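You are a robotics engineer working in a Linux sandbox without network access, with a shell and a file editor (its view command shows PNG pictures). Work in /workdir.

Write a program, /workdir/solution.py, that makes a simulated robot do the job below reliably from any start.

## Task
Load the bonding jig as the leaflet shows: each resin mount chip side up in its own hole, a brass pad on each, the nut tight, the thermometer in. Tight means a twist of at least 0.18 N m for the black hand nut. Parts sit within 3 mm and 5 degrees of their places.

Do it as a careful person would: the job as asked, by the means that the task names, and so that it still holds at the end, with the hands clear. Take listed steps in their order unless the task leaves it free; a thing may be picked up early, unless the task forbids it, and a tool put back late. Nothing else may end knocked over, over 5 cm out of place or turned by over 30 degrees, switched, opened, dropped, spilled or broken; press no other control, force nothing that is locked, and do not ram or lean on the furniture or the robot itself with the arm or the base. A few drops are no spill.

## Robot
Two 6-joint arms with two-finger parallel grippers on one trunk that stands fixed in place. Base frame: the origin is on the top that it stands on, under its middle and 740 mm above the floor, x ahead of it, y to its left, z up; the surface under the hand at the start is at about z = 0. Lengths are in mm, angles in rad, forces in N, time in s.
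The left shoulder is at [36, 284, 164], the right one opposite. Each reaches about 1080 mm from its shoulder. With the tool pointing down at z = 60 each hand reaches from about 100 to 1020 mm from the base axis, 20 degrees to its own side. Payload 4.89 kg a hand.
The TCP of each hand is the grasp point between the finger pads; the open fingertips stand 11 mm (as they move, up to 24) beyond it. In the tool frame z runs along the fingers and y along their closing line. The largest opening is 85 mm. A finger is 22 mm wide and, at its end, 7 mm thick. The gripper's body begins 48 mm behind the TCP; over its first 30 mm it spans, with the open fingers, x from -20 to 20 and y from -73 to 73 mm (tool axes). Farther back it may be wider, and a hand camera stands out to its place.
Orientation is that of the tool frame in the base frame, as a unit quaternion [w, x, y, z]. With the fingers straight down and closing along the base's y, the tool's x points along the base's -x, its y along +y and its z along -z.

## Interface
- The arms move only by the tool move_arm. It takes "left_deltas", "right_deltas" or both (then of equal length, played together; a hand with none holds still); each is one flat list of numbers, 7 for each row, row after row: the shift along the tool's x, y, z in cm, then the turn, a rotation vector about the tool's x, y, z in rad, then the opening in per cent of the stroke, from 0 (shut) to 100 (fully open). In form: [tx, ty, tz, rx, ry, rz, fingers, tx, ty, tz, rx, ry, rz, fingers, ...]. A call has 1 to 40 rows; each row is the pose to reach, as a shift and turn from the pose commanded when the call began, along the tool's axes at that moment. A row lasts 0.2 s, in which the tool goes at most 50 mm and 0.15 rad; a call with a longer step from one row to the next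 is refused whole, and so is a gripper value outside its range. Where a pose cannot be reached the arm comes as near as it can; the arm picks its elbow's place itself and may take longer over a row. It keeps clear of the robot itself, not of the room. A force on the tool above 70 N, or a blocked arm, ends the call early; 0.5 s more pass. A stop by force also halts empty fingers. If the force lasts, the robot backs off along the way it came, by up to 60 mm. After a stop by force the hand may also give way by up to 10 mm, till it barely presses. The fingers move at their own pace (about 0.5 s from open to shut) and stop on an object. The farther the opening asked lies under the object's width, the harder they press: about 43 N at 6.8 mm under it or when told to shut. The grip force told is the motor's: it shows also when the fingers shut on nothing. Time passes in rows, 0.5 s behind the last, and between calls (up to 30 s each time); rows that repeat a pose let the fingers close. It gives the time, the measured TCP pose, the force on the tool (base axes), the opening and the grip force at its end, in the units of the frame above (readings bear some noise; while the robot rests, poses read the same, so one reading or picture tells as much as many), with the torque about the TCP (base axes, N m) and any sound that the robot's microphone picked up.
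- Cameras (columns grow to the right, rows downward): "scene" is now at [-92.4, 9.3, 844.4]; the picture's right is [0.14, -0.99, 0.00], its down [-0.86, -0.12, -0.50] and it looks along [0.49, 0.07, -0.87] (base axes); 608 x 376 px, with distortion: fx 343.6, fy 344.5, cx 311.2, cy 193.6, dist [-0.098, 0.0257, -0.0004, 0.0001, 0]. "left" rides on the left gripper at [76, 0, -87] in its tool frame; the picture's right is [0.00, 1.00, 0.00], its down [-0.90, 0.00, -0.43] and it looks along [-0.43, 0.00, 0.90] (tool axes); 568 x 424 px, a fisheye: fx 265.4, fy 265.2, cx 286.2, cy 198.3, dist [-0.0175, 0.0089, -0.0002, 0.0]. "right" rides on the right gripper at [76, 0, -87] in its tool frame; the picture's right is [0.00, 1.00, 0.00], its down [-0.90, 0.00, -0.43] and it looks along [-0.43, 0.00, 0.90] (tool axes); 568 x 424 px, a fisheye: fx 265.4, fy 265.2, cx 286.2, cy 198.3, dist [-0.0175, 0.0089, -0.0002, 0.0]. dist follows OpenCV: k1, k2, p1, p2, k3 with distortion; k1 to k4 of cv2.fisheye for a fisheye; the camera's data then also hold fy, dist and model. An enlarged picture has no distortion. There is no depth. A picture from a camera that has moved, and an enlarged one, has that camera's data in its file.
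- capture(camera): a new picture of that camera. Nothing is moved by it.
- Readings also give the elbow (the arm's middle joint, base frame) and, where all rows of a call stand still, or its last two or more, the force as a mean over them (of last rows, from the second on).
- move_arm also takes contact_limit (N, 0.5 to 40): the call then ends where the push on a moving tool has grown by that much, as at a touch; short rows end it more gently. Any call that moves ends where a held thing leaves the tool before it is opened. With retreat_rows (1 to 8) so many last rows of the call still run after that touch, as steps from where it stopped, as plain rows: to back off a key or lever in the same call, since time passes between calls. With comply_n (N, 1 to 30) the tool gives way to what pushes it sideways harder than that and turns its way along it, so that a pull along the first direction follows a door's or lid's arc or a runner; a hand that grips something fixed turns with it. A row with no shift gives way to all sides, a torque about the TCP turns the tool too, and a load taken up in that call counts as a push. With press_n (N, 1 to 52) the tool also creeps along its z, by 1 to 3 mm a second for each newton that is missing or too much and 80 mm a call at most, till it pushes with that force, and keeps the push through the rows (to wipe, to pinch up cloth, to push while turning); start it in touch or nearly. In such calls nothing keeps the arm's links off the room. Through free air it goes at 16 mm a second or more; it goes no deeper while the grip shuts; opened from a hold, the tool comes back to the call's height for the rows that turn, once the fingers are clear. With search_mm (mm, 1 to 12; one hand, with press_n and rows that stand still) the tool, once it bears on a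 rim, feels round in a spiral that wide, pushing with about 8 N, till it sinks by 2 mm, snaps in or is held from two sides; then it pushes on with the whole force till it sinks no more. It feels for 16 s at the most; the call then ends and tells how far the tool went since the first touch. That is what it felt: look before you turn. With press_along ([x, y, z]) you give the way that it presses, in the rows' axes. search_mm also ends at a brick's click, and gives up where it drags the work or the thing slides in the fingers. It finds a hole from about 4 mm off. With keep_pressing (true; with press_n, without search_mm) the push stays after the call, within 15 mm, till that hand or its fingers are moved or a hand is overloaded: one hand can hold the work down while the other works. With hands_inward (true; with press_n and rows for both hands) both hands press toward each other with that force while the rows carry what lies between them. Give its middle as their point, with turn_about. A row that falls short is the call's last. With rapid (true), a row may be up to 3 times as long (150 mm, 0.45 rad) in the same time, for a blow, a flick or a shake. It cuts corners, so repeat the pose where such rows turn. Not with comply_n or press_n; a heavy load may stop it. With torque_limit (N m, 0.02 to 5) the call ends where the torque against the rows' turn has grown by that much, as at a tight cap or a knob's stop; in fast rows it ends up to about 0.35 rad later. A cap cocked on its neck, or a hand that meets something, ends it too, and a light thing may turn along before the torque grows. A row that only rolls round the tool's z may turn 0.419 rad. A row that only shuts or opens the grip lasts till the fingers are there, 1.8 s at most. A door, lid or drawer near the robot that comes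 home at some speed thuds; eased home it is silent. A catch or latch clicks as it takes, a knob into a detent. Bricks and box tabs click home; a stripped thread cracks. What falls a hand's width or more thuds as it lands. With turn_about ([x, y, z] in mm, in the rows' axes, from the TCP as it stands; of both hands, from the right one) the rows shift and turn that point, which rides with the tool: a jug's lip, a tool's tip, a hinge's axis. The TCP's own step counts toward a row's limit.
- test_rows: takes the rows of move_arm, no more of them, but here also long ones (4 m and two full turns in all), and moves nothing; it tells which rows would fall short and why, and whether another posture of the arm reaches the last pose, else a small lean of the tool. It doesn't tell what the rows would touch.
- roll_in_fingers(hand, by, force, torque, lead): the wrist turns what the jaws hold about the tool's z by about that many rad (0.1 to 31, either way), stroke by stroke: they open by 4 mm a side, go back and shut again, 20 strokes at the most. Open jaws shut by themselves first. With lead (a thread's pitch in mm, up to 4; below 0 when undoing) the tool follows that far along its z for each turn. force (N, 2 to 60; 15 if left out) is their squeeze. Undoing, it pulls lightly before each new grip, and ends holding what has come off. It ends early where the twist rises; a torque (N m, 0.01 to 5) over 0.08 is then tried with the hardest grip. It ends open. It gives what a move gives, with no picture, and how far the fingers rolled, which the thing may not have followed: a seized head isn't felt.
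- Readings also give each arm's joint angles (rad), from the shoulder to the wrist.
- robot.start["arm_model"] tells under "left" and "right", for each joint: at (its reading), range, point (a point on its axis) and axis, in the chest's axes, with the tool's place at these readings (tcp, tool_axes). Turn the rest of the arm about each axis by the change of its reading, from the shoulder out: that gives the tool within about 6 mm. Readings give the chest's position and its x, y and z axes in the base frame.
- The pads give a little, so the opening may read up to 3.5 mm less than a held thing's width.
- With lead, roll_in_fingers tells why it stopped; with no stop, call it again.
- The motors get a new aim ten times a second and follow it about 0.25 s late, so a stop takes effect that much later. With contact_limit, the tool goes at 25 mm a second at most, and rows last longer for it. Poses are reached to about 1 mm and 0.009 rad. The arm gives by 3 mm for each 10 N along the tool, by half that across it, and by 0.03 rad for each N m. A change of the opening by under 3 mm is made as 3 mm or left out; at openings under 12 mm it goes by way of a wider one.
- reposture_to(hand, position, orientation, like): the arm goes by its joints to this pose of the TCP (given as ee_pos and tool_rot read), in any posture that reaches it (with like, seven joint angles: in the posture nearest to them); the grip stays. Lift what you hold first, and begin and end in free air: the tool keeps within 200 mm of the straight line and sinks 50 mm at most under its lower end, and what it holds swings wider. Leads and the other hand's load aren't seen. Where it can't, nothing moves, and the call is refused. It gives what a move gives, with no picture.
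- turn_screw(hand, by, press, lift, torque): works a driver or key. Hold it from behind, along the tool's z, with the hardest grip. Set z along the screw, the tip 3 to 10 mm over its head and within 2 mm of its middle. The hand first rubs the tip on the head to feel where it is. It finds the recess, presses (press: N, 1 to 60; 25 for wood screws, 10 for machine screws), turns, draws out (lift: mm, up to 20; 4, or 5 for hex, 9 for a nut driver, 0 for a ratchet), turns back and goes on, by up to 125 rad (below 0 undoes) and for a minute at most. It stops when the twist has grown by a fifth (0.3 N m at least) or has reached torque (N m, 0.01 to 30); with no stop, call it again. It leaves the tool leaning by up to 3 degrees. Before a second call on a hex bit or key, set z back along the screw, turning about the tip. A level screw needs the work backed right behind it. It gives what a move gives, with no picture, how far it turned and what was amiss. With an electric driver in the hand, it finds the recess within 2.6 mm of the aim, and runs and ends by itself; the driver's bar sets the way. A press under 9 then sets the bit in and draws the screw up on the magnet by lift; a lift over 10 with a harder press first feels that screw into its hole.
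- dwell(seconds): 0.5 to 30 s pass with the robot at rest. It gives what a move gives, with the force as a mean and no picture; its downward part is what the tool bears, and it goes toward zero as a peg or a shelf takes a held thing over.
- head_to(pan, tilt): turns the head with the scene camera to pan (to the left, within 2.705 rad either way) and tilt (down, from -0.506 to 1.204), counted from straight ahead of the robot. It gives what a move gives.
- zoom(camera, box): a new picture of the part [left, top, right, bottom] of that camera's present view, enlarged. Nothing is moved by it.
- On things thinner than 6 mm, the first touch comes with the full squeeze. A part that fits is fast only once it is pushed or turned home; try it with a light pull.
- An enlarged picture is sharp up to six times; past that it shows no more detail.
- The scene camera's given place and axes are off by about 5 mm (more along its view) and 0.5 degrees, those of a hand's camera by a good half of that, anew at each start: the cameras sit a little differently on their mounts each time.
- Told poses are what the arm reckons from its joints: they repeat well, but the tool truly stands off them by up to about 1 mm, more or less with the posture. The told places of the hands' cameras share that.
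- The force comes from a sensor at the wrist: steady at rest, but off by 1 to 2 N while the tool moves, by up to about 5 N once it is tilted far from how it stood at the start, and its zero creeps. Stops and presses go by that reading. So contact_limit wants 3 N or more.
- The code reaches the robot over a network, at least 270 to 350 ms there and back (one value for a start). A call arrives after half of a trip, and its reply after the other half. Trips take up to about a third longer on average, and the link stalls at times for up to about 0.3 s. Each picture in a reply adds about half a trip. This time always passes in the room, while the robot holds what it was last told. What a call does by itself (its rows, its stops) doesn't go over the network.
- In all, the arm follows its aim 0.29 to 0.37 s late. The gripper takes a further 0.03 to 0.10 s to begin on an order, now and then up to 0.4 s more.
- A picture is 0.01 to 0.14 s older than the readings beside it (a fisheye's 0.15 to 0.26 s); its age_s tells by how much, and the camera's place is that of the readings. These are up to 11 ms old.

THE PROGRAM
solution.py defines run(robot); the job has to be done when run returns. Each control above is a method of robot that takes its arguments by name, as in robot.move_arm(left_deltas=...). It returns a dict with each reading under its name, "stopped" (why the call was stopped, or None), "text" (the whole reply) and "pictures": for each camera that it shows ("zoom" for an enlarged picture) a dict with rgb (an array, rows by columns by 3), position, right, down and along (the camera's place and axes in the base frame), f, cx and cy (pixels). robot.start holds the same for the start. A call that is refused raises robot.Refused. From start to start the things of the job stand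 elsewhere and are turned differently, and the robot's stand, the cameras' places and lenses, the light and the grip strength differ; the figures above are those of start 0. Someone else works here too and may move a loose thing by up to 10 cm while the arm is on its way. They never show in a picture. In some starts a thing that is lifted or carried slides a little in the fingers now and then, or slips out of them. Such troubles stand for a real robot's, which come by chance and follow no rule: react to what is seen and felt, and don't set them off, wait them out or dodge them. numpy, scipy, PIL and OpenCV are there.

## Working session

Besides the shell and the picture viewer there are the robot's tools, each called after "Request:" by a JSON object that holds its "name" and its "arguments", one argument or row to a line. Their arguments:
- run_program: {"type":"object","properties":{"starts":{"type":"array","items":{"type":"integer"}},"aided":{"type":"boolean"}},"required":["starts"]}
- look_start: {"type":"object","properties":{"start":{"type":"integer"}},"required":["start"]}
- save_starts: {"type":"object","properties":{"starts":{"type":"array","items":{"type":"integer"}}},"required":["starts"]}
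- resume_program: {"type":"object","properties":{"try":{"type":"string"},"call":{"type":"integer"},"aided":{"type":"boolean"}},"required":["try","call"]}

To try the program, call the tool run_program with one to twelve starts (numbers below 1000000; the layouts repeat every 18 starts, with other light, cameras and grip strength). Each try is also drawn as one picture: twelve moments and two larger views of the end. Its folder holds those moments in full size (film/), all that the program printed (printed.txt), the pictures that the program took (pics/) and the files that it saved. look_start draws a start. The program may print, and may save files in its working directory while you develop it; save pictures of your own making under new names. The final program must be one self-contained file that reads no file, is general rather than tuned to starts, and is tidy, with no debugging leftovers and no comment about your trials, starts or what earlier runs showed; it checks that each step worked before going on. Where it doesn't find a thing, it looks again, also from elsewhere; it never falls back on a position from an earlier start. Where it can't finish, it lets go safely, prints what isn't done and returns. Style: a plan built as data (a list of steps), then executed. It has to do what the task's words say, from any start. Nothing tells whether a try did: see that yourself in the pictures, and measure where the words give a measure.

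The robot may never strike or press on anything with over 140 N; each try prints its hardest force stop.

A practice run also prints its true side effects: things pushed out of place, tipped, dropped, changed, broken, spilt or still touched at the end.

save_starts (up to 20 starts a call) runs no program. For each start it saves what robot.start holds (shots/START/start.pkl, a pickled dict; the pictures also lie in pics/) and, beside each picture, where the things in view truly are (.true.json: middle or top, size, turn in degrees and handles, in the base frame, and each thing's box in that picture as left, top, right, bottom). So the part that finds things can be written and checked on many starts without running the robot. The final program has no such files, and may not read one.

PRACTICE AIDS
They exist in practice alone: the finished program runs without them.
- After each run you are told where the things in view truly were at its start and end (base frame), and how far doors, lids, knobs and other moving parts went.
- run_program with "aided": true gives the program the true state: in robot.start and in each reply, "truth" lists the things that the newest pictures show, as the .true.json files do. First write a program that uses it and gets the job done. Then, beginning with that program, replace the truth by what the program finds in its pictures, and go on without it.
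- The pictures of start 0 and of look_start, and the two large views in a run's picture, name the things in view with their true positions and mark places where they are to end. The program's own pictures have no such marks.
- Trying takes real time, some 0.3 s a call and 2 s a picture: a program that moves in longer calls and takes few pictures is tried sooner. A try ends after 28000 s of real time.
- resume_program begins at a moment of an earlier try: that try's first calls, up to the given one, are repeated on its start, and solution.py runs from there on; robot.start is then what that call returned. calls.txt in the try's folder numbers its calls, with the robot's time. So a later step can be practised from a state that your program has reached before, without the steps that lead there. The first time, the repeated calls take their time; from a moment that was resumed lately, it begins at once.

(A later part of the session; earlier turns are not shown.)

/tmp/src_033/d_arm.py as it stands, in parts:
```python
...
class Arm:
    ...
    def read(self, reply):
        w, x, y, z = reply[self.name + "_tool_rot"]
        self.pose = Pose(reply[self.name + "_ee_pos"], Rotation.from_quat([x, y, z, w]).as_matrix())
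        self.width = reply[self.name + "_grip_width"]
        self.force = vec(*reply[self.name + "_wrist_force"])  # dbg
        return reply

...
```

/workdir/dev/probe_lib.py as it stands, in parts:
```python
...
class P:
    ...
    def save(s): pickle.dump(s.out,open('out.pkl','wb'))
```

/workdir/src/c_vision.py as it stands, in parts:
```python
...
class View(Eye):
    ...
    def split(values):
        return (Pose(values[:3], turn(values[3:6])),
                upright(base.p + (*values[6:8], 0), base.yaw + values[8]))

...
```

Request:
{"name": "run_program", "arguments": {
  "starts": [108,109,110,111,112,113]
}}

```text
start 108: the program ran to its end; ended at 1087 s after 449 calls; force stops 0; side effects: none; picture: runs/033_start108/film.png
truly, at the start (base frame, mm): bonding jig base middle [390.0, 70.0, 58.0], turned -90.0 degrees; white locating disc middle [455.0, 355.0, 21.0], turned -90.0 degrees; red resin mount middle [275.0, 327.0, 18.0], turned 100.0 degrees; black resin mount middle [350.0, 395.0, 18.0], turned -90.0 degrees; yellow resin mount middle [287.0, 245.0, 18.0], turned -90.0 degrees; green resin mount middle [350.0, 245.0, 18.0], turned -90.0 degrees; orange resin mount middle [350.0, 320.0, 18.0], turned -90.0 degrees; blue resin mount middle [291.0, 421.0, 18.0], turned 77.0 degrees; brass pressure pad middle [354.0, -105.0, 23.0], turned -90.0 degrees; brass pressure pad middle [354.0, -180.0, 23.0], turned -90.0 degrees; brass pressure pad middle [354.0, -255.0, 23.0], turned -90.0 degrees; brass pressure pad middle [286.0, -105.0, 23.0], turned -90.0 degrees; brass pressure pad middle [268.0, -162.0, 23.0], turned -56.0 degrees; brass pressure pad middle [286.0, -255.0, 23.0], turned -90.0 degrees; pressure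 plate middle [465.0, -118.0, 19.0], turned -90.0 degrees; red buffer sleeve middle [505.0, -225.0, 16.0], turned -90.0 degrees
truly, at the end (base frame, mm): bonding jig base middle [389.0, 69.0, 58.0], turned -90.0 degrees; white locating disc middle [390.0, 69.0, 34.0], turned -90.0 degrees; red resin mount middle [390.0, 20.0, 31.0], turned 97.0 degrees; black resin mount middle [431.0, 44.0, 31.0], turned -108.0 degrees; yellow resin mount middle [431.0, 92.0, 31.0], turned -93.0 degrees; green resin mount middle [390.0, 117.0, 31.0], turned -118.0 degrees; orange resin mount middle [348.0, 92.0, 31.0], turned -153.0 degrees; blue resin mount middle [348.0, 45.0, 31.0], turned 0.0 degrees; brass pressure pad middle [348.0, 45.0, 52.0], turned -97.0 degrees; brass pressure pad middle [390.0, 116.0, 52.0], turned -60.0 degrees; brass pressure pad middle [431.0, 44.0, 52.0], turned -90.0 degrees; brass pressure pad middle [348.0, 92.0, 52.0], turned -90.0 degrees; brass pressure pad middle [432.0, 93.0, 52.0], turned -56.0 degrees; brass pressure pad middle [390.0, 20.0, 52.0], turned -57.0 degrees; pressure plate middle [390.0, 70.0, 61.0], turned -90.0 degrees; red buffer sleeve middle [389.0, 69.0, 80.0], turned -91.0 degrees
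While trying to place the orange mount: the fingers did not get hold of it
While trying to place the pad on the blue mount: it slipped out of the fingers
The jig is loaded.

start 109: the program ran to its end; ended at 1047 s after 426 calls; force stops 0; side effects: none; picture: runs/033_start109/film.png
truly, at the start (base frame, mm): bonding jig base middle [290.0, -30.0, 58.0], turned -90.0 degrees; white locating disc middle [351.0, 282.0, 21.0], turned -167.0 degrees; red resin mount middle [187.0, 220.0, 18.0], turned -90.0 degrees; black resin mount middle [231.0, 319.0, 18.0], turned 86.0 degrees; yellow resin mount middle [187.0, 145.0, 18.0], turned -90.0 degrees; green resin mount middle [250.0, 145.0, 18.0], turned -90.0 degrees; orange resin mount middle [232.0, 236.0, 18.0], turned 89.0 degrees; blue resin mount middle [187.0, 295.0, 18.0], turned -90.0 degrees; brass pressure pad middle [254.0, -205.0, 23.0], turned -90.0 degrees; brass pressure pad middle [254.0, -280.0, 23.0], turned -90.0 degrees; brass pressure pad middle [254.0, -355.0, 23.0], turned -90.0 degrees; brass pressure pad middle [186.0, -205.0, 23.0], turned -90.0 degrees; brass pressure pad middle [193.0, -260.0, 23.0], turned 5.0 degrees; brass pressure pad middle [168.0, -361.0, 23.0], turned -7.0 degrees; pressure plate middle [365.0, -218.0, 19.0], turned -90.0 degrees; red buffer sleeve middle [449.0, -424.0, 8.0], turned 74.0 degrees
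truly, at the end (base frame, mm): bonding jig base middle [290.0, -30.0, 58.0], turned -90.0 degrees; white locating disc middle [290.0, -31.0, 34.0], turned -90.0 degrees; red resin mount middle [290.0, -79.0, 31.0], turned -137.0 degrees; black resin mount middle [331.0, -55.0, 31.0], turned 86.0 degrees; yellow resin mount middle [332.0, -7.0, 31.0], turned -92.0 degrees; green resin mount middle [291.0, 17.0, 31.0], turned -92.0 degrees; orange resin mount middle [248.0, -6.0, 31.0], turned -152.0 degrees; blue resin mount middle [249.0, -54.0, 31.0], turned 107.0 degrees; brass pressure pad middle [248.0, -54.0, 52.0], turned -89.0 degrees; brass pressure pad middle [332.0, -7.0, 52.0], turned -90.0 degrees; brass pressure pad middle [331.0, -55.0, 52.0], turned -119.0 degrees; brass pressure pad middle [248.0, -6.0, 52.0], turned -91.0 degrees; brass pressure pad middle [291.0, 17.0, 52.0], turned 5.0 degrees; brass pressure pad middle [289.0, -79.0, 52.0], turned -70.0 degrees; pressure plate middle [290.0, -30.0, 61.0], turned -90.0 degrees; red buffer sleeve middle [289.0, -30.0, 80.0], turned 87.0 degrees
While trying to place the red mount: the fingers did not get hold of it
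The jig is loaded.

start 110: the program ran to its end; ended at 1053 s after 424 calls; force stops 0; side effects: none; picture: runs/033_start110/film.png
truly, at the start (base frame, mm): bonding jig base middle [340.0, 20.0, 58.0], turned -90.0 degrees; white locating disc middle [410.0, 320.0, 21.0], turned -90.0 degrees; red resin mount middle [242.0, 285.0, 18.0], turned -90.0 degrees; black resin mount middle [304.0, 360.0, 18.0], turned -90.0 degrees; yellow resin mount middle [242.0, 210.0, 18.0], turned -90.0 degrees; green resin mount middle [305.0, 210.0, 18.0], turned -90.0 degrees; orange resin mount middle [305.0, 285.0, 18.0], turned -90.0 degrees; blue resin mount middle [252.0, 353.0, 18.0], turned 28.0 degrees; brass pressure pad middle [304.0, -155.0, 23.0], turned -90.0 degrees; brass pressure pad middle [304.0, -230.0, 23.0], turned -90.0 degrees; brass pressure pad middle [304.0, -305.0, 23.0], turned -90.0 degrees; brass pressure pad middle [236.0, -155.0, 23.0], turned -90.0 degrees; brass pressure pad middle [236.0, -230.0, 23.0], turned -90.0 degrees; brass pressure pad middle [236.0, -305.0, 23.0], turned -90.0 degrees; pressure plate middle [415.0, -168.0, 19.0], turned -90.0 degrees; red buffer sleeve middle [439.0, -285.0, 16.0], turned -146.0 degrees
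truly, at the end (base frame, mm): bonding jig base middle [339.0, 20.0, 58.0], turned -90.0 degrees; white locating disc middle [340.0, 20.0, 34.0], turned -90.0 degrees; red resin mount middle [340.0, -28.0, 31.0], turned 177.0 degrees; black resin mount middle [381.0, -4.0, 31.0], turned -136.0 degrees; green resin mount middle [340.0, 68.0, 31.0], turned -120.0 degrees; orange resin mount middle [299.0, 44.0, 31.0], turned -95.0 degrees; brass pressure pad middle [298.0, -4.0, 52.0], turned -89.0 degrees; brass pressure pad middle [340.0, 68.0, 52.0], turned -57.0 degrees; brass pressure pad middle [382.0, -4.0, 52.0], turned -91.0 degrees; brass pressure pad middle [299.0, 43.0, 52.0], turned -91.0 degrees; brass pressure pad middle [381.0, 44.0, 52.0], turned -90.0 degrees; brass pressure pad middle [340.0, -28.0, 52.0], turned -74.0 degrees; pressure plate middle [340.0, 20.0, 61.0], turned -90.0 degrees; red buffer sleeve middle [340.0, 19.0, 80.0], turned -147.0 degrees; thick washer middle [340.0, 19.0, 90.0], turned -89.0 degrees; dial thermometer middle [408.0, -49.0, 43.0], turned -89.0 degrees
While trying to place the yellow mount: the fingers did not get hold of it
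The jig is loaded.

start 111: the program ran to its end; ended at 954 s after 394 calls; force stops 0; side effects: none; picture: runs/033_start111/film.png
truly, at the start (base frame, mm): bonding jig base middle [340.0, 70.0, 58.0], turned -90.0 degrees; white locating disc middle [414.0, 379.0, 21.0], turned -13.0 degrees; red resin mount middle [237.0, 320.0, 18.0], turned -90.0 degrees; black resin mount middle [294.0, 434.0, 18.0], turned 6.0 degrees; yellow resin mount middle [237.0, 245.0, 18.0], turned -90.0 degrees; green resin mount middle [210.0, 385.0, 18.0], turned -162.0 degrees; orange resin mount middle [286.0, 334.0, 18.0], turned -112.0 degrees; blue resin mount middle [215.0, 445.0, 20.0], turned 75.0 degrees; brass pressure pad middle [304.0, -105.0, 23.0], turned -90.0 degrees; brass pressure pad middle [304.0, -180.0, 23.0], turned -90.0 degrees; brass pressure pad middle [304.0, -236.0, 23.0], turned -118.0 degrees; brass pressure pad middle [236.0, -105.0, 23.0], turned -90.0 degrees; brass pressure pad middle [226.0, -193.0, 23.0], turned 5.0 degrees; brass pressure pad middle [236.0, -255.0, 23.0], turned -90.0 degrees; pressure plate middle [415.0, -118.0, 19.0], turned -90.0 degrees; red buffer sleeve middle [344.0, -298.0, 16.0], turned 170.0 degrees
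truly, at the end (base frame, mm): bonding jig base middle [339.0, 69.0, 58.0], turned -90.0 degrees; white locating disc middle [339.0, 69.0, 34.0], turned -90.0 degrees; red resin mount middle [340.0, 21.0, 31.0], turned -76.0 degrees; black resin mount middle [380.0, 45.0, 31.0], turned -25.0 degrees; yellow resin mount middle [381.0, 93.0, 31.0], turned -89.0 degrees; green resin mount middle [340.0, 117.0, 31.0], turned -92.0 degrees; orange resin mount middle [298.0, 93.0, 31.0], turned -143.0 degrees; blue resin mount middle [298.0, 45.0, 31.0], turned 14.0 degrees; brass pressure pad middle [298.0, 45.0, 52.0], turned -90.0 degrees; brass pressure pad middle [339.0, 117.0, 52.0], turned -90.0 degrees; brass pressure pad middle [381.0, 46.0, 52.0], turned -119.0 degrees; brass pressure pad middle [298.0, 93.0, 52.0], turned -91.0 degrees; brass pressure pad middle [381.0, 94.0, 52.0], turned 5.0 degrees; brass pressure pad middle [339.0, 21.0, 52.0], turned -89.0 degrees; pressure plate middle [340.0, 70.0, 61.0], turned -90.0 degrees; red buffer sleeve middle [340.0, 69.0, 80.0], turned 170.0 degrees
The jig is loaded.

start 112: the program ran to its end; ended at 989 s after 424 calls; force stops 0; side effects: none; picture: runs/033_start112/film.png
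truly, at the start (base frame, mm): bonding jig base middle [290.0, 120.0, 58.0], turned -90.0 degrees; white locating disc middle [355.0, 405.0, 21.0], turned -90.0 degrees; black resin mount middle [247.0, 482.0, 18.0], turned 32.0 degrees; yellow resin mount middle [187.0, 295.0, 18.0], turned -90.0 degrees; green resin mount middle [250.0, 295.0, 18.0], turned -90.0 degrees; orange resin mount middle [250.0, 370.0, 18.0], turned -90.0 degrees; brass pressure pad middle [254.0, -55.0, 23.0], turned -90.0 degrees; brass pressure pad middle [254.0, -130.0, 23.0], turned -90.0 degrees; brass pressure pad middle [254.0, -205.0, 23.0], turned -90.0 degrees; brass pressure pad middle [186.0, -55.0, 23.0], turned -90.0 degrees; brass pressure pad middle [186.0, -130.0, 23.0], turned -90.0 degrees; brass pressure pad middle [186.0, -205.0, 23.0], turned -90.0 degrees; pressure plate middle [365.0, -68.0, 19.0], turned -90.0 degrees; red buffer sleeve middle [312.0, -249.0, 16.0], turned -167.0 degrees; thick washer middle [395.0, -233.0, 11.0], turned -90.0 degrees; dial thermometer middle [355.0, 280.0, 30.0], turned -90.0 degrees
truly, at the end (base frame, mm): bonding jig base middle [289.0, 119.0, 58.0], turned -90.0 degrees; white locating disc middle [290.0, 119.0, 34.0], turned -90.0 degrees; red resin mount middle [290.0, 71.0, 31.0], turned -177.0 degrees; black resin mount middle [332.0, 95.0, 31.0], turned -11.0 degrees; green resin mount middle [290.0, 167.0, 31.0], turned -120.0 degrees; orange resin mount middle [249.0, 143.0, 31.0], turned 164.0 degrees; blue resin mount middle [248.0, 95.0, 31.0], turned 180.0 degrees; brass pressure pad middle [248.0, 95.0, 52.0], turned -73.0 degrees; brass pressure pad middle [290.0, 167.0, 52.0], turned -89.0 degrees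; brass pressure pad middle [332.0, 95.0, 52.0], turned -91.0 degrees; brass pressure pad middle [249.0, 143.0, 52.0], turned -90.0 degrees; brass pressure pad middle [332.0, 143.0, 52.0], turned -60.0 degrees; brass pressure pad middle [290.0, 71.0, 52.0], turned -46.0 degrees; pressure plate middle [289.0, 119.0, 61.0], turned -90.0 degrees; red buffer sleeve middle [289.0, 119.0, 80.0], turned -152.0 degrees; thick washer middle [289.0, 119.0, 90.0], turned -89.0 degrees
While trying to place the buffer sleeve: the fingers did not get hold of it
The jig is loaded.

start 113: the program ran to its end; ended at 946 s after 392 calls; force stops 0; side effects: none; picture: runs/033_start113/film.png
truly, at the start (base frame, mm): bonding jig base middle [290.0, 20.0, 58.0], turned -90.0 degrees; white locating disc middle [355.0, 305.0, 21.0], turned -90.0 degrees; red resin mount middle [187.0, 270.0, 18.0], turned -90.0 degrees; black resin mount middle [233.0, 355.0, 18.0], turned 20.0 degrees; yellow resin mount middle [187.0, 195.0, 18.0], turned -90.0 degrees; green resin mount middle [250.0, 195.0, 18.0], turned -90.0 degrees; orange resin mount middle [233.0, 275.0, 18.0], turned -99.0 degrees; blue resin mount middle [184.0, 329.0, 18.0], turned -178.0 degrees; brass pressure pad middle [254.0, -155.0, 23.0], turned -90.0 degrees; brass pressure pad middle [254.0, -230.0, 23.0], turned -90.0 degrees; brass pressure pad middle [254.0, -305.0, 23.0], turned -90.0 degrees; brass pressure pad middle [186.0, -155.0, 23.0], turned -90.0 degrees; brass pressure pad middle [189.0, -213.0, 23.0], turned 22.0 degrees; brass pressure pad middle [186.0, -305.0, 23.0], turned -90.0 degrees; pressure plate middle [365.0, -168.0, 19.0], turned -90.0 degrees; red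 buffer sleeve middle [405.0, -275.0, 16.0], turned -90.0 degrees
truly, at the end (base frame, mm): bonding jig base middle [289.0, 20.0, 58.0], turned -90.0 degrees; white locating disc middle [290.0, 20.0, 34.0], turned -90.0 degrees; red resin mount middle [290.0, -28.0, 31.0], turned -163.0 degrees; black resin mount middle [332.0, -4.0, 31.0], turned 15.0 degrees; yellow resin mount middle [332.0, 43.0, 31.0], turned -73.0 degrees; green resin mount middle [291.0, 68.0, 31.0], turned -91.0 degrees; orange resin mount middle [248.0, 43.0, 31.0], turned 140.0 degrees; blue resin mount middle [248.0, -4.0, 31.0], turned 32.0 degrees; brass pressure pad middle [249.0, -5.0, 52.0], turned -89.0 degrees; brass pressure pad middle [332.0, 43.0, 52.0], turned -88.0 degrees; brass pressure pad middle [332.0, -4.0, 52.0], turned -119.0 degrees; brass pressure pad middle [248.0, 43.0, 52.0], turned -90.0 degrees; brass pressure pad middle [290.0, 67.0, 52.0], turned 24.0 degrees; brass pressure pad middle [290.0, -28.0, 52.0], turned -180.0 degrees; pressure plate middle [290.0, 19.0, 61.0], turned -90.0 degrees; red buffer sleeve middle [289.0, 19.0, 80.0], turned -91.0 degrees
The jig is loaded.
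```

```bash
cd /workdir; ls runs/033_start108 runs/033_start108/film; cat runs/033_start108/printed.txt; tail -5 runs/033_start108/calls.txt | cut -c1-300; grep -n "roll_in" runs/033_start1*/calls.txt | cut -c1-260
```

```text
runs/033_start108:
calls.txt
film
film.png
pics
printed.txt
solution.py

runs/033_start108/film:
00_0s.png
01_46s.png
02_81s.png
03_124s.png
04_175s.png
05_251s.png
06_346s.png
07_482s.png
08_662s.png
09_773s.png
10_930s.png
11_1087s.png
While trying to place the orange mount: the fingers did not get hold of it
While trying to place the pad on the blue mount: it slipped out of the fingers
The jig is loaded.
445 1076.7 s move_arm
446 1078.3 s move_arm
447 1080.2 s move_arm
448 1080.5 s zoom
449 1086.6 s move_arm
runs/033_start108/calls.txt:424:424 929.9 s roll_in_fingers
runs/033_start108/calls.txt:425:425 996.0 s roll_in_fingers
runs/033_start108/calls.txt:426:426 1033.0 s roll_in_fingers
runs/033_start109/calls.txt:403:403 906.6 s roll_in_fingers
runs/033_start109/calls.txt:404:404 969.9 s roll_in_fingers
runs/033_start109/calls.txt:405:405 1007.1 s roll_in_fingers
runs/033_start110/calls.txt:400:400 899.5 s roll_in_fingers
runs/033_start110/calls.txt:401:401 965.1 s roll_in_fingers
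runs/033_start110/calls.txt:402:402 1003.1 s roll_in_fingers
runs/033_start111/calls.txt:369:369 789.5 s roll_in_fingers
runs/033_start111/calls.txt:370:370 852.8 s roll_in_fingers
runs/033_start111/calls.txt:371:371 905.0 s roll_in_fingers
runs/033_start112/calls.txt:400:400 842.9 s roll_in_fingers
runs/033_start112/calls.txt:401:401 905.0 s roll_in_fingers
runs/033_start112/calls.txt:402:402 941.5 s roll_in_fingers
runs/033_start113/calls.txt:368:368 794.1 s roll_in_fingers
runs/033_start113/calls.txt:369:369 860.5 s roll_in_fingers
runs/033_start113/calls.txt:370:370 898.3 s roll_in_fingers
```

View /workdir/runs/033_start108/film.png

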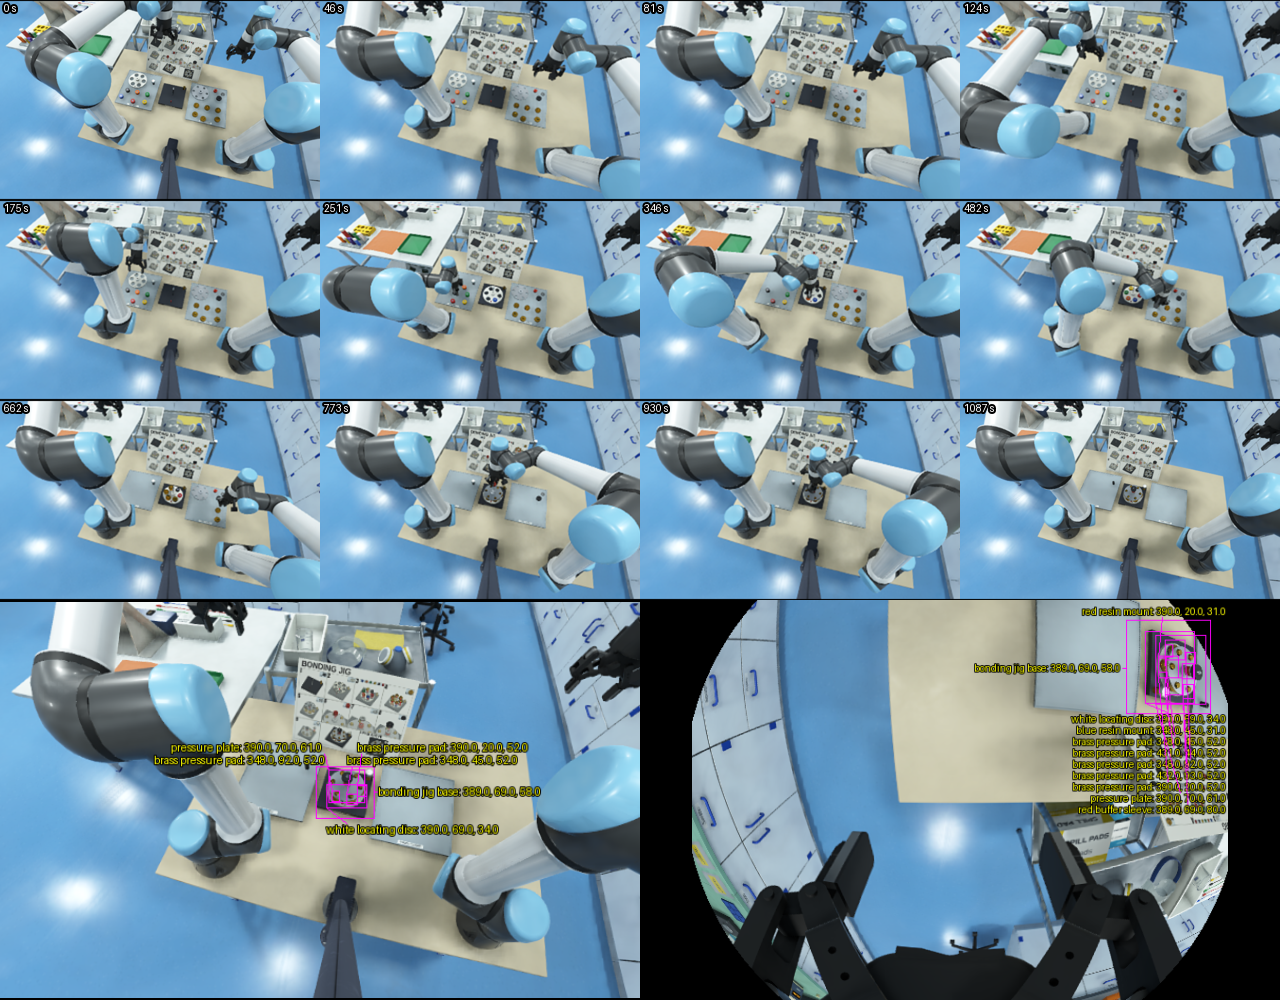

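```bash
cd /workdir && ls runs/033_start108/pics | tail -12; cat > dev/endview.py <<'E'
import sys,glob,os
from PIL import Image, ImageDraw
rows=[]
for d in sys.argv[2:]:
    fs=sorted(glob.glob(d+'/pics/*.png'),key=lambda f:int(os.path.basename(f).split('_')[0]))
    zs=[f for f in fs if 'zoom' in f]
    cal=open(d+'/calls.txt').read().splitlines()
    last_roll=max(int(l.split()[0]) for l in cal if 'roll_in' in l)
    rows.append((d,zs))
W=300
im=Image.new('RGB',(W*6,W*3))
for i,(d,zs) in enumerate(rows[:6]):
    for j,f in enumerate([zs[-5],zs[-3],zs[-1]] if len(zs)>5 else zs[-3:]):
        t=Image.open(f).convert('RGB'); t.thumbnail((W,W)); ImageDraw.Draw(t).text((3,3),d.split('start')[1]+' '+os.path.basename(f),fill=(255,255,0)); im.paste(t,(i*W,j*W))
im.save(sys.argv[1])
E
python dev/endview.py /tmp/end1.png runs/033_start1{08,09,10,11,12,13}
```

```text
471_zoom.json
471_zoom.png
483_zoom.json
483_zoom.png
488_zoom.json
488_zoom.png
495_zoom.json
495_zoom.png
496_zoom.json
496_zoom.png
503_zoom.json
503_zoom.png
```

View /tmp/end1.png

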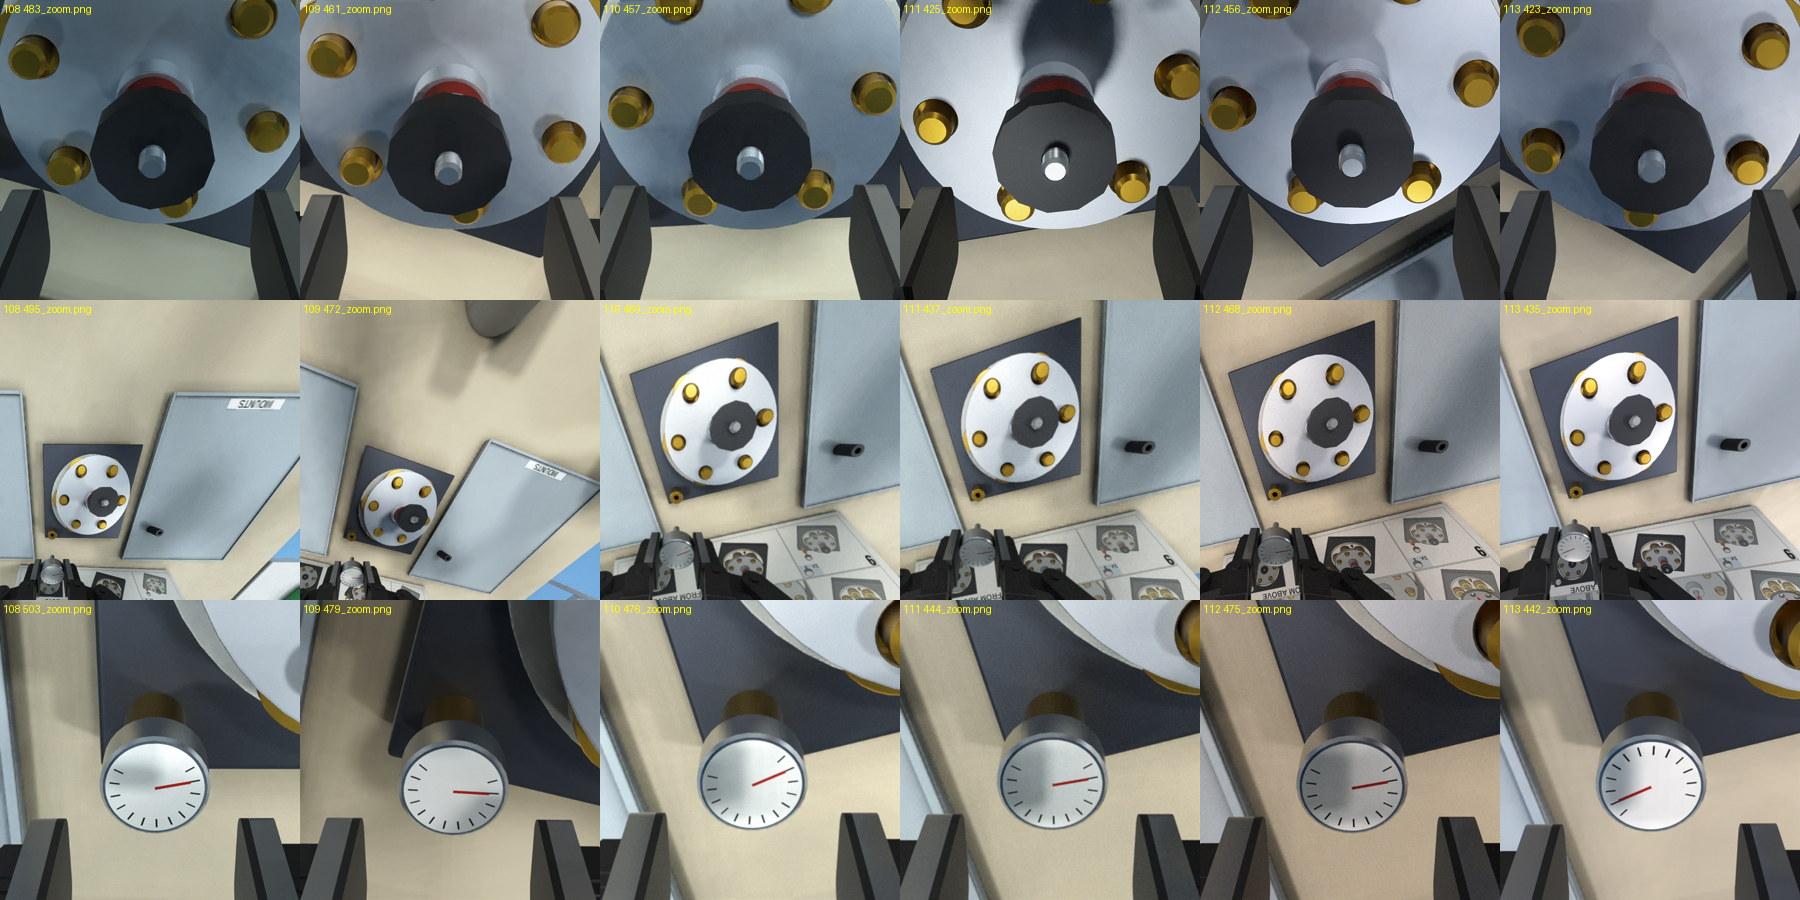

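Request:
{"name": "run_program", "arguments": {
  "starts": [114,115,116,117,118,119]
}}

```text
start 114: the program ran to its end; ended at 953 s after 384 calls; force stops 0; side effects: none; picture: runs/034_start114/film.png
truly, at the start (base frame, mm): bonding jig base middle [340.0, 20.0, 58.0], turned -90.0 degrees; white locating disc middle [405.0, 305.0, 21.0], turned -90.0 degrees; red resin mount middle [237.0, 270.0, 18.0], turned -90.0 degrees; black resin mount middle [288.0, 347.0, 18.0], turned -79.0 degrees; yellow resin mount middle [237.0, 195.0, 18.0], turned -90.0 degrees; green resin mount middle [300.0, 195.0, 18.0], turned -90.0 degrees; orange resin mount middle [300.0, 270.0, 18.0], turned -90.0 degrees; blue resin mount middle [237.0, 345.0, 18.0], turned -90.0 degrees; brass pressure pad middle [304.0, -155.0, 23.0], turned -90.0 degrees; brass pressure pad middle [304.0, -230.0, 23.0], turned -90.0 degrees; brass pressure pad middle [293.0, -291.0, 23.0], turned 20.0 degrees; brass pressure pad middle [236.0, -155.0, 23.0], turned -90.0 degrees; brass pressure pad middle [254.0, -224.0, 23.0], turned -90.0 degrees; brass pressure pad middle [227.0, -334.0, 23.0], turned 179.0 degrees; pressure plate middle [415.0, -168.0, 19.0], turned -90.0 degrees; red buffer sleeve middle [455.0, -275.0, 16.0], turned -90.0 degrees
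truly, at the end (base frame, mm): bonding jig base middle [339.0, 19.0, 58.0], turned -90.0 degrees; white locating disc middle [339.0, 19.0, 34.0], turned -91.0 degrees; red resin mount middle [339.0, -28.0, 31.0], turned 177.0 degrees; black resin mount middle [380.0, -5.0, 31.0], turned -125.0 degrees; yellow resin mount middle [382.0, 43.0, 31.0], turned -92.0 degrees; green resin mount middle [340.0, 68.0, 31.0], turned -120.0 degrees; orange resin mount middle [298.0, 44.0, 31.0], turned -87.0 degrees; blue resin mount middle [298.0, -4.0, 31.0], turned 134.0 degrees; brass pressure pad middle [297.0, -4.0, 52.0], turned -90.0 degrees; brass pressure pad middle [340.0, 68.0, 52.0], turned -59.0 degrees; brass pressure pad middle [381.0, -5.0, 52.0], turned 20.0 degrees; brass pressure pad middle [298.0, 44.0, 52.0], turned -90.0 degrees; brass pressure pad middle [381.0, 43.0, 52.0], turned -90.0 degrees; brass pressure pad middle [339.0, -28.0, 52.0], turned -166.0 degrees; pressure plate middle [339.0, 20.0, 61.0], turned -90.0 degrees; red buffer sleeve middle [339.0, 20.0, 80.0], turned -92.0 degrees
The jig is loaded.

start 115: the program ran to its end; ended at 962 s after 394 calls; force stops 0; side effects: none; picture: runs/034_start115/film.png
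truly, at the start (base frame, mm): bonding jig base middle [340.0, -30.0, 58.0], turned -90.0 degrees; white locating disc middle [405.0, 255.0, 21.0], turned -90.0 degrees; red resin mount middle [225.0, 222.0, 18.0], turned -53.0 degrees; black resin mount middle [285.0, 329.0, 18.0], turned -45.0 degrees; yellow resin mount middle [237.0, 145.0, 18.0], turned -90.0 degrees; green resin mount middle [300.0, 145.0, 18.0], turned -90.0 degrees; orange resin mount middle [300.0, 220.0, 18.0], turned -90.0 degrees; blue resin mount middle [237.0, 295.0, 18.0], turned -90.0 degrees; brass pressure pad middle [277.0, -271.0, 23.0], turned 70.0 degrees; brass pressure pad middle [408.0, -318.0, 23.0], turned 9.0 degrees; brass pressure pad middle [304.0, -355.0, 23.0], turned -90.0 degrees; brass pressure pad middle [236.0, -205.0, 23.0], turned -90.0 degrees; brass pressure pad middle [213.0, -278.0, 23.0], turned 135.0 degrees; brass pressure pad middle [236.0, -355.0, 23.0], turned -90.0 degrees; pressure plate middle [415.0, -218.0, 19.0], turned -90.0 degrees; red buffer sleeve middle [455.0, -325.0, 16.0], turned -90.0 degrees
truly, at the end (base frame, mm): bonding jig base middle [339.0, -30.0, 58.0], turned -90.0 degrees; white locating disc middle [339.0, -31.0, 34.0], turned -90.0 degrees; red resin mount middle [339.0, -79.0, 31.0], turned -100.0 degrees; black resin mount middle [381.0, -55.0, 31.0], turned -77.0 degrees; yellow resin mount middle [382.0, -7.0, 31.0], turned -72.0 degrees; green resin mount middle [339.0, 17.0, 31.0], turned -103.0 degrees; orange resin mount middle [298.0, -8.0, 31.0], turned -87.0 degrees; blue resin mount middle [297.0, -55.0, 31.0], turned -123.0 degrees; brass pressure pad middle [298.0, -8.0, 52.0], turned 70.0 degrees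; brass pressure pad middle [381.0, -8.0, 52.0], turned 11.0 degrees; brass pressure pad middle [381.0, -55.0, 52.0], turned -90.0 degrees; brass pressure pad middle [297.0, -56.0, 52.0], turned -91.0 degrees; brass pressure pad middle [340.0, 17.0, 52.0], turned 136.0 degrees; brass pressure pad middle [340.0, -80.0, 52.0], turned -59.0 degrees; pressure plate middle [340.0, -30.0, 61.0], turned -90.0 degrees; red buffer sleeve middle [339.0, -31.0, 80.0], turned -92.0 degrees
The jig is loaded.

start 116: the program ran to its end; ended at 1105 s after 453 calls; force stops 0; side effects: none; picture: runs/034_start116/film.png
truly, at the start (base frame, mm): bonding jig base middle [340.0, 120.0, 58.0], turned -90.0 degrees; white locating disc middle [405.0, 405.0, 21.0], turned -90.0 degrees; red resin mount middle [237.0, 370.0, 18.0], turned -90.0 degrees; black resin mount middle [299.0, 462.0, 18.0], turned 127.0 degrees; yellow resin mount middle [237.0, 295.0, 18.0], turned -90.0 degrees; green resin mount middle [300.0, 295.0, 18.0], turned -90.0 degrees; orange resin mount middle [300.0, 370.0, 18.0], turned -90.0 degrees; blue resin mount middle [248.0, 459.0, 18.0], turned 87.0 degrees; brass pressure pad middle [304.0, -55.0, 23.0], turned -90.0 degrees; brass pressure pad middle [304.0, -130.0, 23.0], turned -90.0 degrees; brass pressure pad middle [304.0, -205.0, 23.0], turned -90.0 degrees; brass pressure pad middle [236.0, -55.0, 23.0], turned -90.0 degrees; brass pressure pad middle [236.0, -130.0, 23.0], turned -90.0 degrees; brass pressure pad middle [221.0, -238.0, 23.0], turned 96.0 degrees; pressure plate middle [415.0, -68.0, 19.0], turned -90.0 degrees; red buffer sleeve middle [464.0, -185.0, 16.0], turned 38.0 degrees
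truly, at the end (base frame, mm): bonding jig base middle [340.0, 119.0, 58.0], turned -90.0 degrees; white locating disc middle [339.0, 120.0, 34.0], turned -90.0 degrees; red resin mount middle [339.0, 72.0, 31.0], turned -90.0 degrees; black resin mount middle [381.0, 96.0, 31.0], turned 109.0 degrees; yellow resin mount middle [381.0, 143.0, 31.0], turned -64.0 degrees; green resin mount middle [339.0, 168.0, 31.0], turned -90.0 degrees; orange resin mount middle [298.0, 143.0, 31.0], turned -179.0 degrees; blue resin mount middle [298.0, 95.0, 31.0], turned -78.0 degrees; brass pressure pad middle [297.0, 96.0, 52.0], turned -90.0 degrees; brass pressure pad middle [338.0, 167.0, 52.0], turned -90.0 degrees; brass pressure pad middle [380.0, 96.0, 52.0], turned -92.0 degrees; brass pressure pad middle [298.0, 144.0, 52.0], turned -90.0 degrees; brass pressure pad middle [381.0, 143.0, 52.0], turned -61.0 degrees; brass pressure pad middle [339.0, 71.0, 52.0], turned 96.0 degrees; pressure plate middle [339.0, 120.0, 61.0], turned -90.0 degrees; red buffer sleeve middle [339.0, 119.0, 80.0], turned 36.0 degrees
While trying to place the red mount: the fingers met something
While trying to place the pad on the black mount: the fingers did not get hold of it
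The jig is loaded.

start 117: the program ran to its end; ended at 1195 s after 499 calls; force stops 0; side effects: none; picture: runs/034_start117/film.png
truly, at the start (base frame, mm): bonding jig base middle [390.0, 120.0, 58.0], turned -90.0 degrees; white locating disc middle [455.0, 405.0, 21.0], turned -90.0 degrees; red resin mount middle [273.0, 351.0, 18.0], turned -97.0 degrees; black resin mount middle [350.0, 445.0, 18.0], turned -90.0 degrees; yellow resin mount middle [287.0, 295.0, 18.0], turned -90.0 degrees; green resin mount middle [350.0, 295.0, 18.0], turned -90.0 degrees; orange resin mount middle [350.0, 370.0, 18.0], turned -90.0 degrees; blue resin mount middle [277.0, 482.0, 18.0], turned 28.0 degrees; brass pressure pad middle [359.0, -58.0, 23.0], turned -90.0 degrees; brass pressure pad middle [359.0, -133.0, 23.0], turned -90.0 degrees; brass pressure pad middle [375.0, -246.0, 23.0], turned -53.0 degrees; brass pressure pad middle [291.0, -58.0, 23.0], turned -90.0 degrees; brass pressure pad middle [291.0, -133.0, 23.0], turned -90.0 degrees; brass pressure pad middle [290.0, -208.0, 23.0], turned -90.0 degrees; pressure plate middle [470.0, -72.0, 19.0], turned -90.0 degrees; red buffer sleeve middle [509.0, -180.0, 16.0], turned -90.0 degrees
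truly, at the end (base frame, mm): bonding jig base middle [389.0, 120.0, 58.0], turned -90.0 degrees; white locating disc middle [389.0, 119.0, 34.0], turned -90.0 degrees; red resin mount middle [390.0, 71.0, 31.0], turned -97.0 degrees; black resin mount middle [430.0, 96.0, 31.0], turned -122.0 degrees; yellow resin mount middle [431.0, 144.0, 31.0], turned -92.0 degrees; green resin mount middle [389.0, 167.0, 31.0], turned -120.0 degrees; orange resin mount middle [348.0, 143.0, 31.0], turned -92.0 degrees; blue resin mount middle [348.0, 96.0, 31.0], turned -62.0 degrees; brass pressure pad middle [348.0, 96.0, 52.0], turned -90.0 degrees; brass pressure pad middle [390.0, 167.0, 52.0], turned -89.0 degrees; brass pressure pad middle [390.0, 72.0, 52.0], turned -23.0 degrees; brass pressure pad middle [348.0, 143.0, 52.0], turned -91.0 degrees; brass pressure pad middle [431.0, 144.0, 52.0], turned -61.0 degrees; brass pressure pad middle [431.0, 95.0, 52.0], turned -90.0 degrees; pressure plate middle [390.0, 119.0, 61.0], turned -90.0 degrees; red buffer sleeve middle [389.0, 119.0, 80.0], turned -91.0 degrees
While trying to place the locating disc: the fingers met something
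While trying to place the pad on the black mount: it slipped out of the fingers
While trying to place the hand nut: it slipped out of the fingers
The jig is loaded.

start 118: the program ran to its end; ended at 1164 s after 472 calls; force stops 0; side effects: none; picture: runs/034_start118/film.png
truly, at the start (base frame, mm): bonding jig base middle [340.0, 20.0, 58.0], turned -90.0 degrees; white locating disc middle [417.0, 330.0, 21.0], turned 95.0 degrees; red resin mount middle [217.0, 261.0, 18.0], turned -138.0 degrees; black resin mount middle [300.0, 345.0, 18.0], turned -90.0 degrees; yellow resin mount middle [237.0, 195.0, 18.0], turned -90.0 degrees; green resin mount middle [229.0, 370.0, 18.0], turned 164.0 degrees; orange resin mount middle [281.0, 241.0, 18.0], turned 8.0 degrees; blue resin mount middle [248.0, 320.0, 18.0], turned -76.0 degrees; brass pressure pad middle [304.0, -155.0, 23.0], turned -90.0 degrees; brass pressure pad middle [316.0, -255.0, 23.0], turned 161.0 degrees; brass pressure pad middle [290.0, -324.0, 23.0], turned -17.0 degrees; brass pressure pad middle [236.0, -155.0, 23.0], turned -90.0 degrees; brass pressure pad middle [236.0, -230.0, 23.0], turned -90.0 degrees; brass pressure pad middle [215.0, -287.0, 23.0], turned 54.0 degrees; pressure plate middle [415.0, -168.0, 19.0], turned -90.0 degrees; red buffer sleeve middle [455.0, -275.0, 16.0], turned -90.0 degrees
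truly, at the end (base frame, mm): bonding jig base middle [339.0, 20.0, 58.0], turned -90.0 degrees; white locating disc middle [339.0, 19.0, 34.0], turned -90.0 degrees; red resin mount middle [339.0, -29.0, 31.0], turned -108.0 degrees; black resin mount middle [381.0, -6.0, 31.0], turned -145.0 degrees; yellow resin mount middle [381.0, 43.0, 31.0], turned -90.0 degrees; green resin mount middle [340.0, 67.0, 31.0], turned -118.0 degrees; orange resin mount middle [298.0, 44.0, 31.0], turned 6.0 degrees; blue resin mount middle [297.0, -5.0, 31.0], turned -122.0 degrees; brass pressure pad middle [297.0, -4.0, 52.0], turned -89.0 degrees; brass pressure pad middle [381.0, 43.0, 52.0], turned 161.0 degrees; brass pressure pad middle [338.0, -29.0, 52.0], turned 13.0 degrees; brass pressure pad middle [297.0, 44.0, 52.0], turned -90.0 degrees; brass pressure pad middle [339.0, 67.0, 52.0], turned -76.0 degrees; brass pressure pad middle [381.0, -5.0, 52.0], turned 8.0 degrees; pressure plate middle [339.0, 20.0, 61.0], turned -90.0 degrees; red buffer sleeve middle [339.0, 19.0, 80.0], turned -91.0 degrees
While trying to place the locating disc: the fingers did not get hold of it
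While trying to place the washer: it slipped out of the fingers
The jig is loaded.

start 119: the program ran to its end; ended at 1056 s after 430 calls; force stops 0; side effects: none; picture: runs/034_start119/film.png
truly, at the start (base frame, mm): bonding jig base middle [390.0, 170.0, 58.0], turned -90.0 degrees; white locating disc middle [455.0, 455.0, 21.0], turned -90.0 degrees; red resin mount middle [281.0, 462.0, 18.0], turned 10.0 degrees; black resin mount middle [335.0, 484.0, 18.0], turned 77.0 degrees; yellow resin mount middle [287.0, 345.0, 18.0], turned -90.0 degrees; green resin mount middle [350.0, 345.0, 18.0], turned -90.0 degrees; orange resin mount middle [331.0, 434.0, 18.0], turned 113.0 degrees; blue resin mount middle [224.0, 569.0, 10.0], turned 42.0 degrees; brass pressure pad middle [354.0, -5.0, 23.0], turned -90.0 degrees; brass pressure pad middle [354.0, -80.0, 23.0], turned -90.0 degrees; brass pressure pad middle [354.0, -155.0, 23.0], turned -90.0 degrees; brass pressure pad middle [286.0, -5.0, 23.0], turned -90.0 degrees; brass pressure pad middle [286.0, -80.0, 23.0], turned -90.0 degrees; brass pressure pad middle [286.0, -155.0, 23.0], turned -90.0 degrees; pressure plate middle [465.0, -18.0, 19.0], turned -90.0 degrees; red buffer sleeve middle [505.0, -125.0, 16.0], turned -90.0 degrees
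truly, at the end (base frame, mm): bonding jig base middle [390.0, 170.0, 58.0], turned -90.0 degrees; white locating disc middle [390.0, 169.0, 34.0], turned -90.0 degrees; red resin mount middle [390.0, 121.0, 31.0], turned -5.0 degrees; black resin mount middle [431.0, 146.0, 31.0], turned 14.0 degrees; yellow resin mount middle [432.0, 193.0, 31.0], turned -86.0 degrees; green resin mount middle [390.0, 217.0, 31.0], turned -58.0 degrees; orange resin mount middle [348.0, 193.0, 31.0], turned 129.0 degrees; blue resin mount middle [348.0, 145.0, 31.0], turned -56.0 degrees; brass pressure pad middle [348.0, 145.0, 52.0], turned -88.0 degrees; brass pressure pad middle [389.0, 217.0, 52.0], turned -89.0 degrees; brass pressure pad middle [431.0, 146.0, 52.0], turned -91.0 degrees; brass pressure pad middle [347.0, 193.0, 52.0], turned -99.0 degrees; brass pressure pad middle [431.0, 193.0, 52.0], turned -61.0 degrees; brass pressure pad middle [390.0, 121.0, 52.0], turned -90.0 degrees; pressure plate middle [389.0, 170.0, 61.0], turned -90.0 degrees; red buffer sleeve middle [390.0, 170.0, 80.0], turned -91.0 degrees
While trying to place the pad on the orange mount: the fingers did not get hold of it
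The jig is loaded.
```

```bash
cd /workdir; cmp solution.py /tmp/solution_033.py && echo same; cmp solution.py runs/034_start119/solution.py && echo same2; python dev/endview.py /tmp/end2.png runs/034_start1{14,15,16,17,18,19}; grep -c "roll_in" runs/034_start1*/calls.txt; sed -n '/def roll/,/^$/p' src/d_arm.py
```

```text
same
same2
runs/034_start114/calls.txt:3
runs/034_start115/calls.txt:3
runs/034_start116/calls.txt:3
runs/034_start117/calls.txt:3
runs/034_start118/calls.txt:3
runs/034_start119/calls.txt:3
    def roll(self, torque):
        """Screw on what lies between the fingers for a while; tells whether it came tight."""
        reply = self.read(self.robot.roll_in_fingers(hand=self.name, by=31, torque=torque, lead=THREAD_PITCH))
        note("roll", self.pose.p, self.width, self.force, reply["fingers rolled"], reply["strokes"])  # dbg
        if reply["stopped"] and "rose to the torque" not in reply["stopped"]:
            raise Trouble(reply["stopped"])
        return bool(reply["stopped"])
```

View /tmp/end2.png

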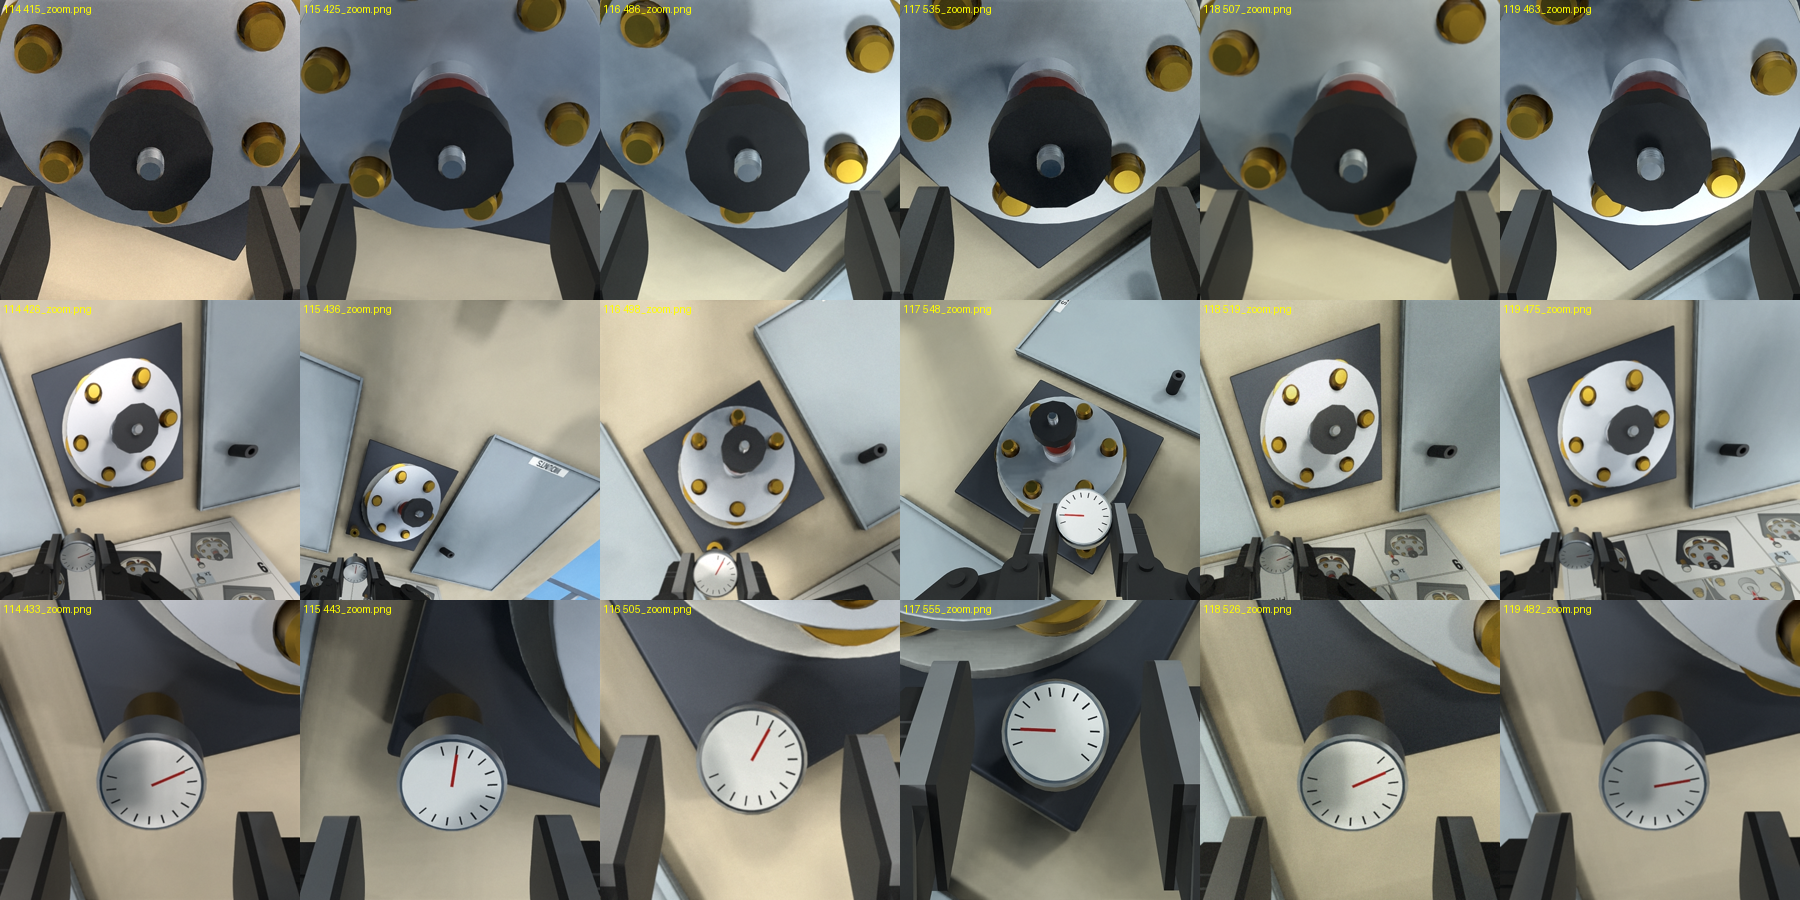

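```bash
cd /workdir && python - <<'E'
import glob,os
from PIL import Image, ImageDraw
W=225
im=Image.new('RGB',(W*8,W*4))
for i,d in enumerate(['runs/034_start117','runs/034_start118']):
    zs=sorted(glob.glob(d+'/pics/*zoom.png'),key=lambda f:int(os.path.basename(f).split('_')[0]))
    print(d,len(zs),[os.path.basename(f).split('_')[0] for f in zs[-30:]])
    for j,f in enumerate(zs[-21:-5]):
        t=Image.open(f).convert('RGB'); t.thumbnail((W,W)); ImageDraw.Draw(t).text((3,3),d[-3:]+' '+os.path.basename(f),fill=(255,0,255)); im.paste(t,((j%8)*W,(2*i+j//8)*W))
im.save('/tmp/slips.png')
E
```

```text
runs/034_start117 204 ['459', '467', '468', '474', '477', '488', '490', '491', '492', '493', '494', '495', '496', '497', '498', '499', '501', '502', '503', '504', '507', '514', '515', '521', '524', '535', '539', '548', '549', '555']
runs/034_start118 185 ['410', '417', '420', '427', '428', '434', '438', '449', '450', '451', '452', '453', '454', '455', '456', '457', '461', '469', '470', '476', '479', '487', '488', '494', '496', '507', '511', '519', '520', '526']
```

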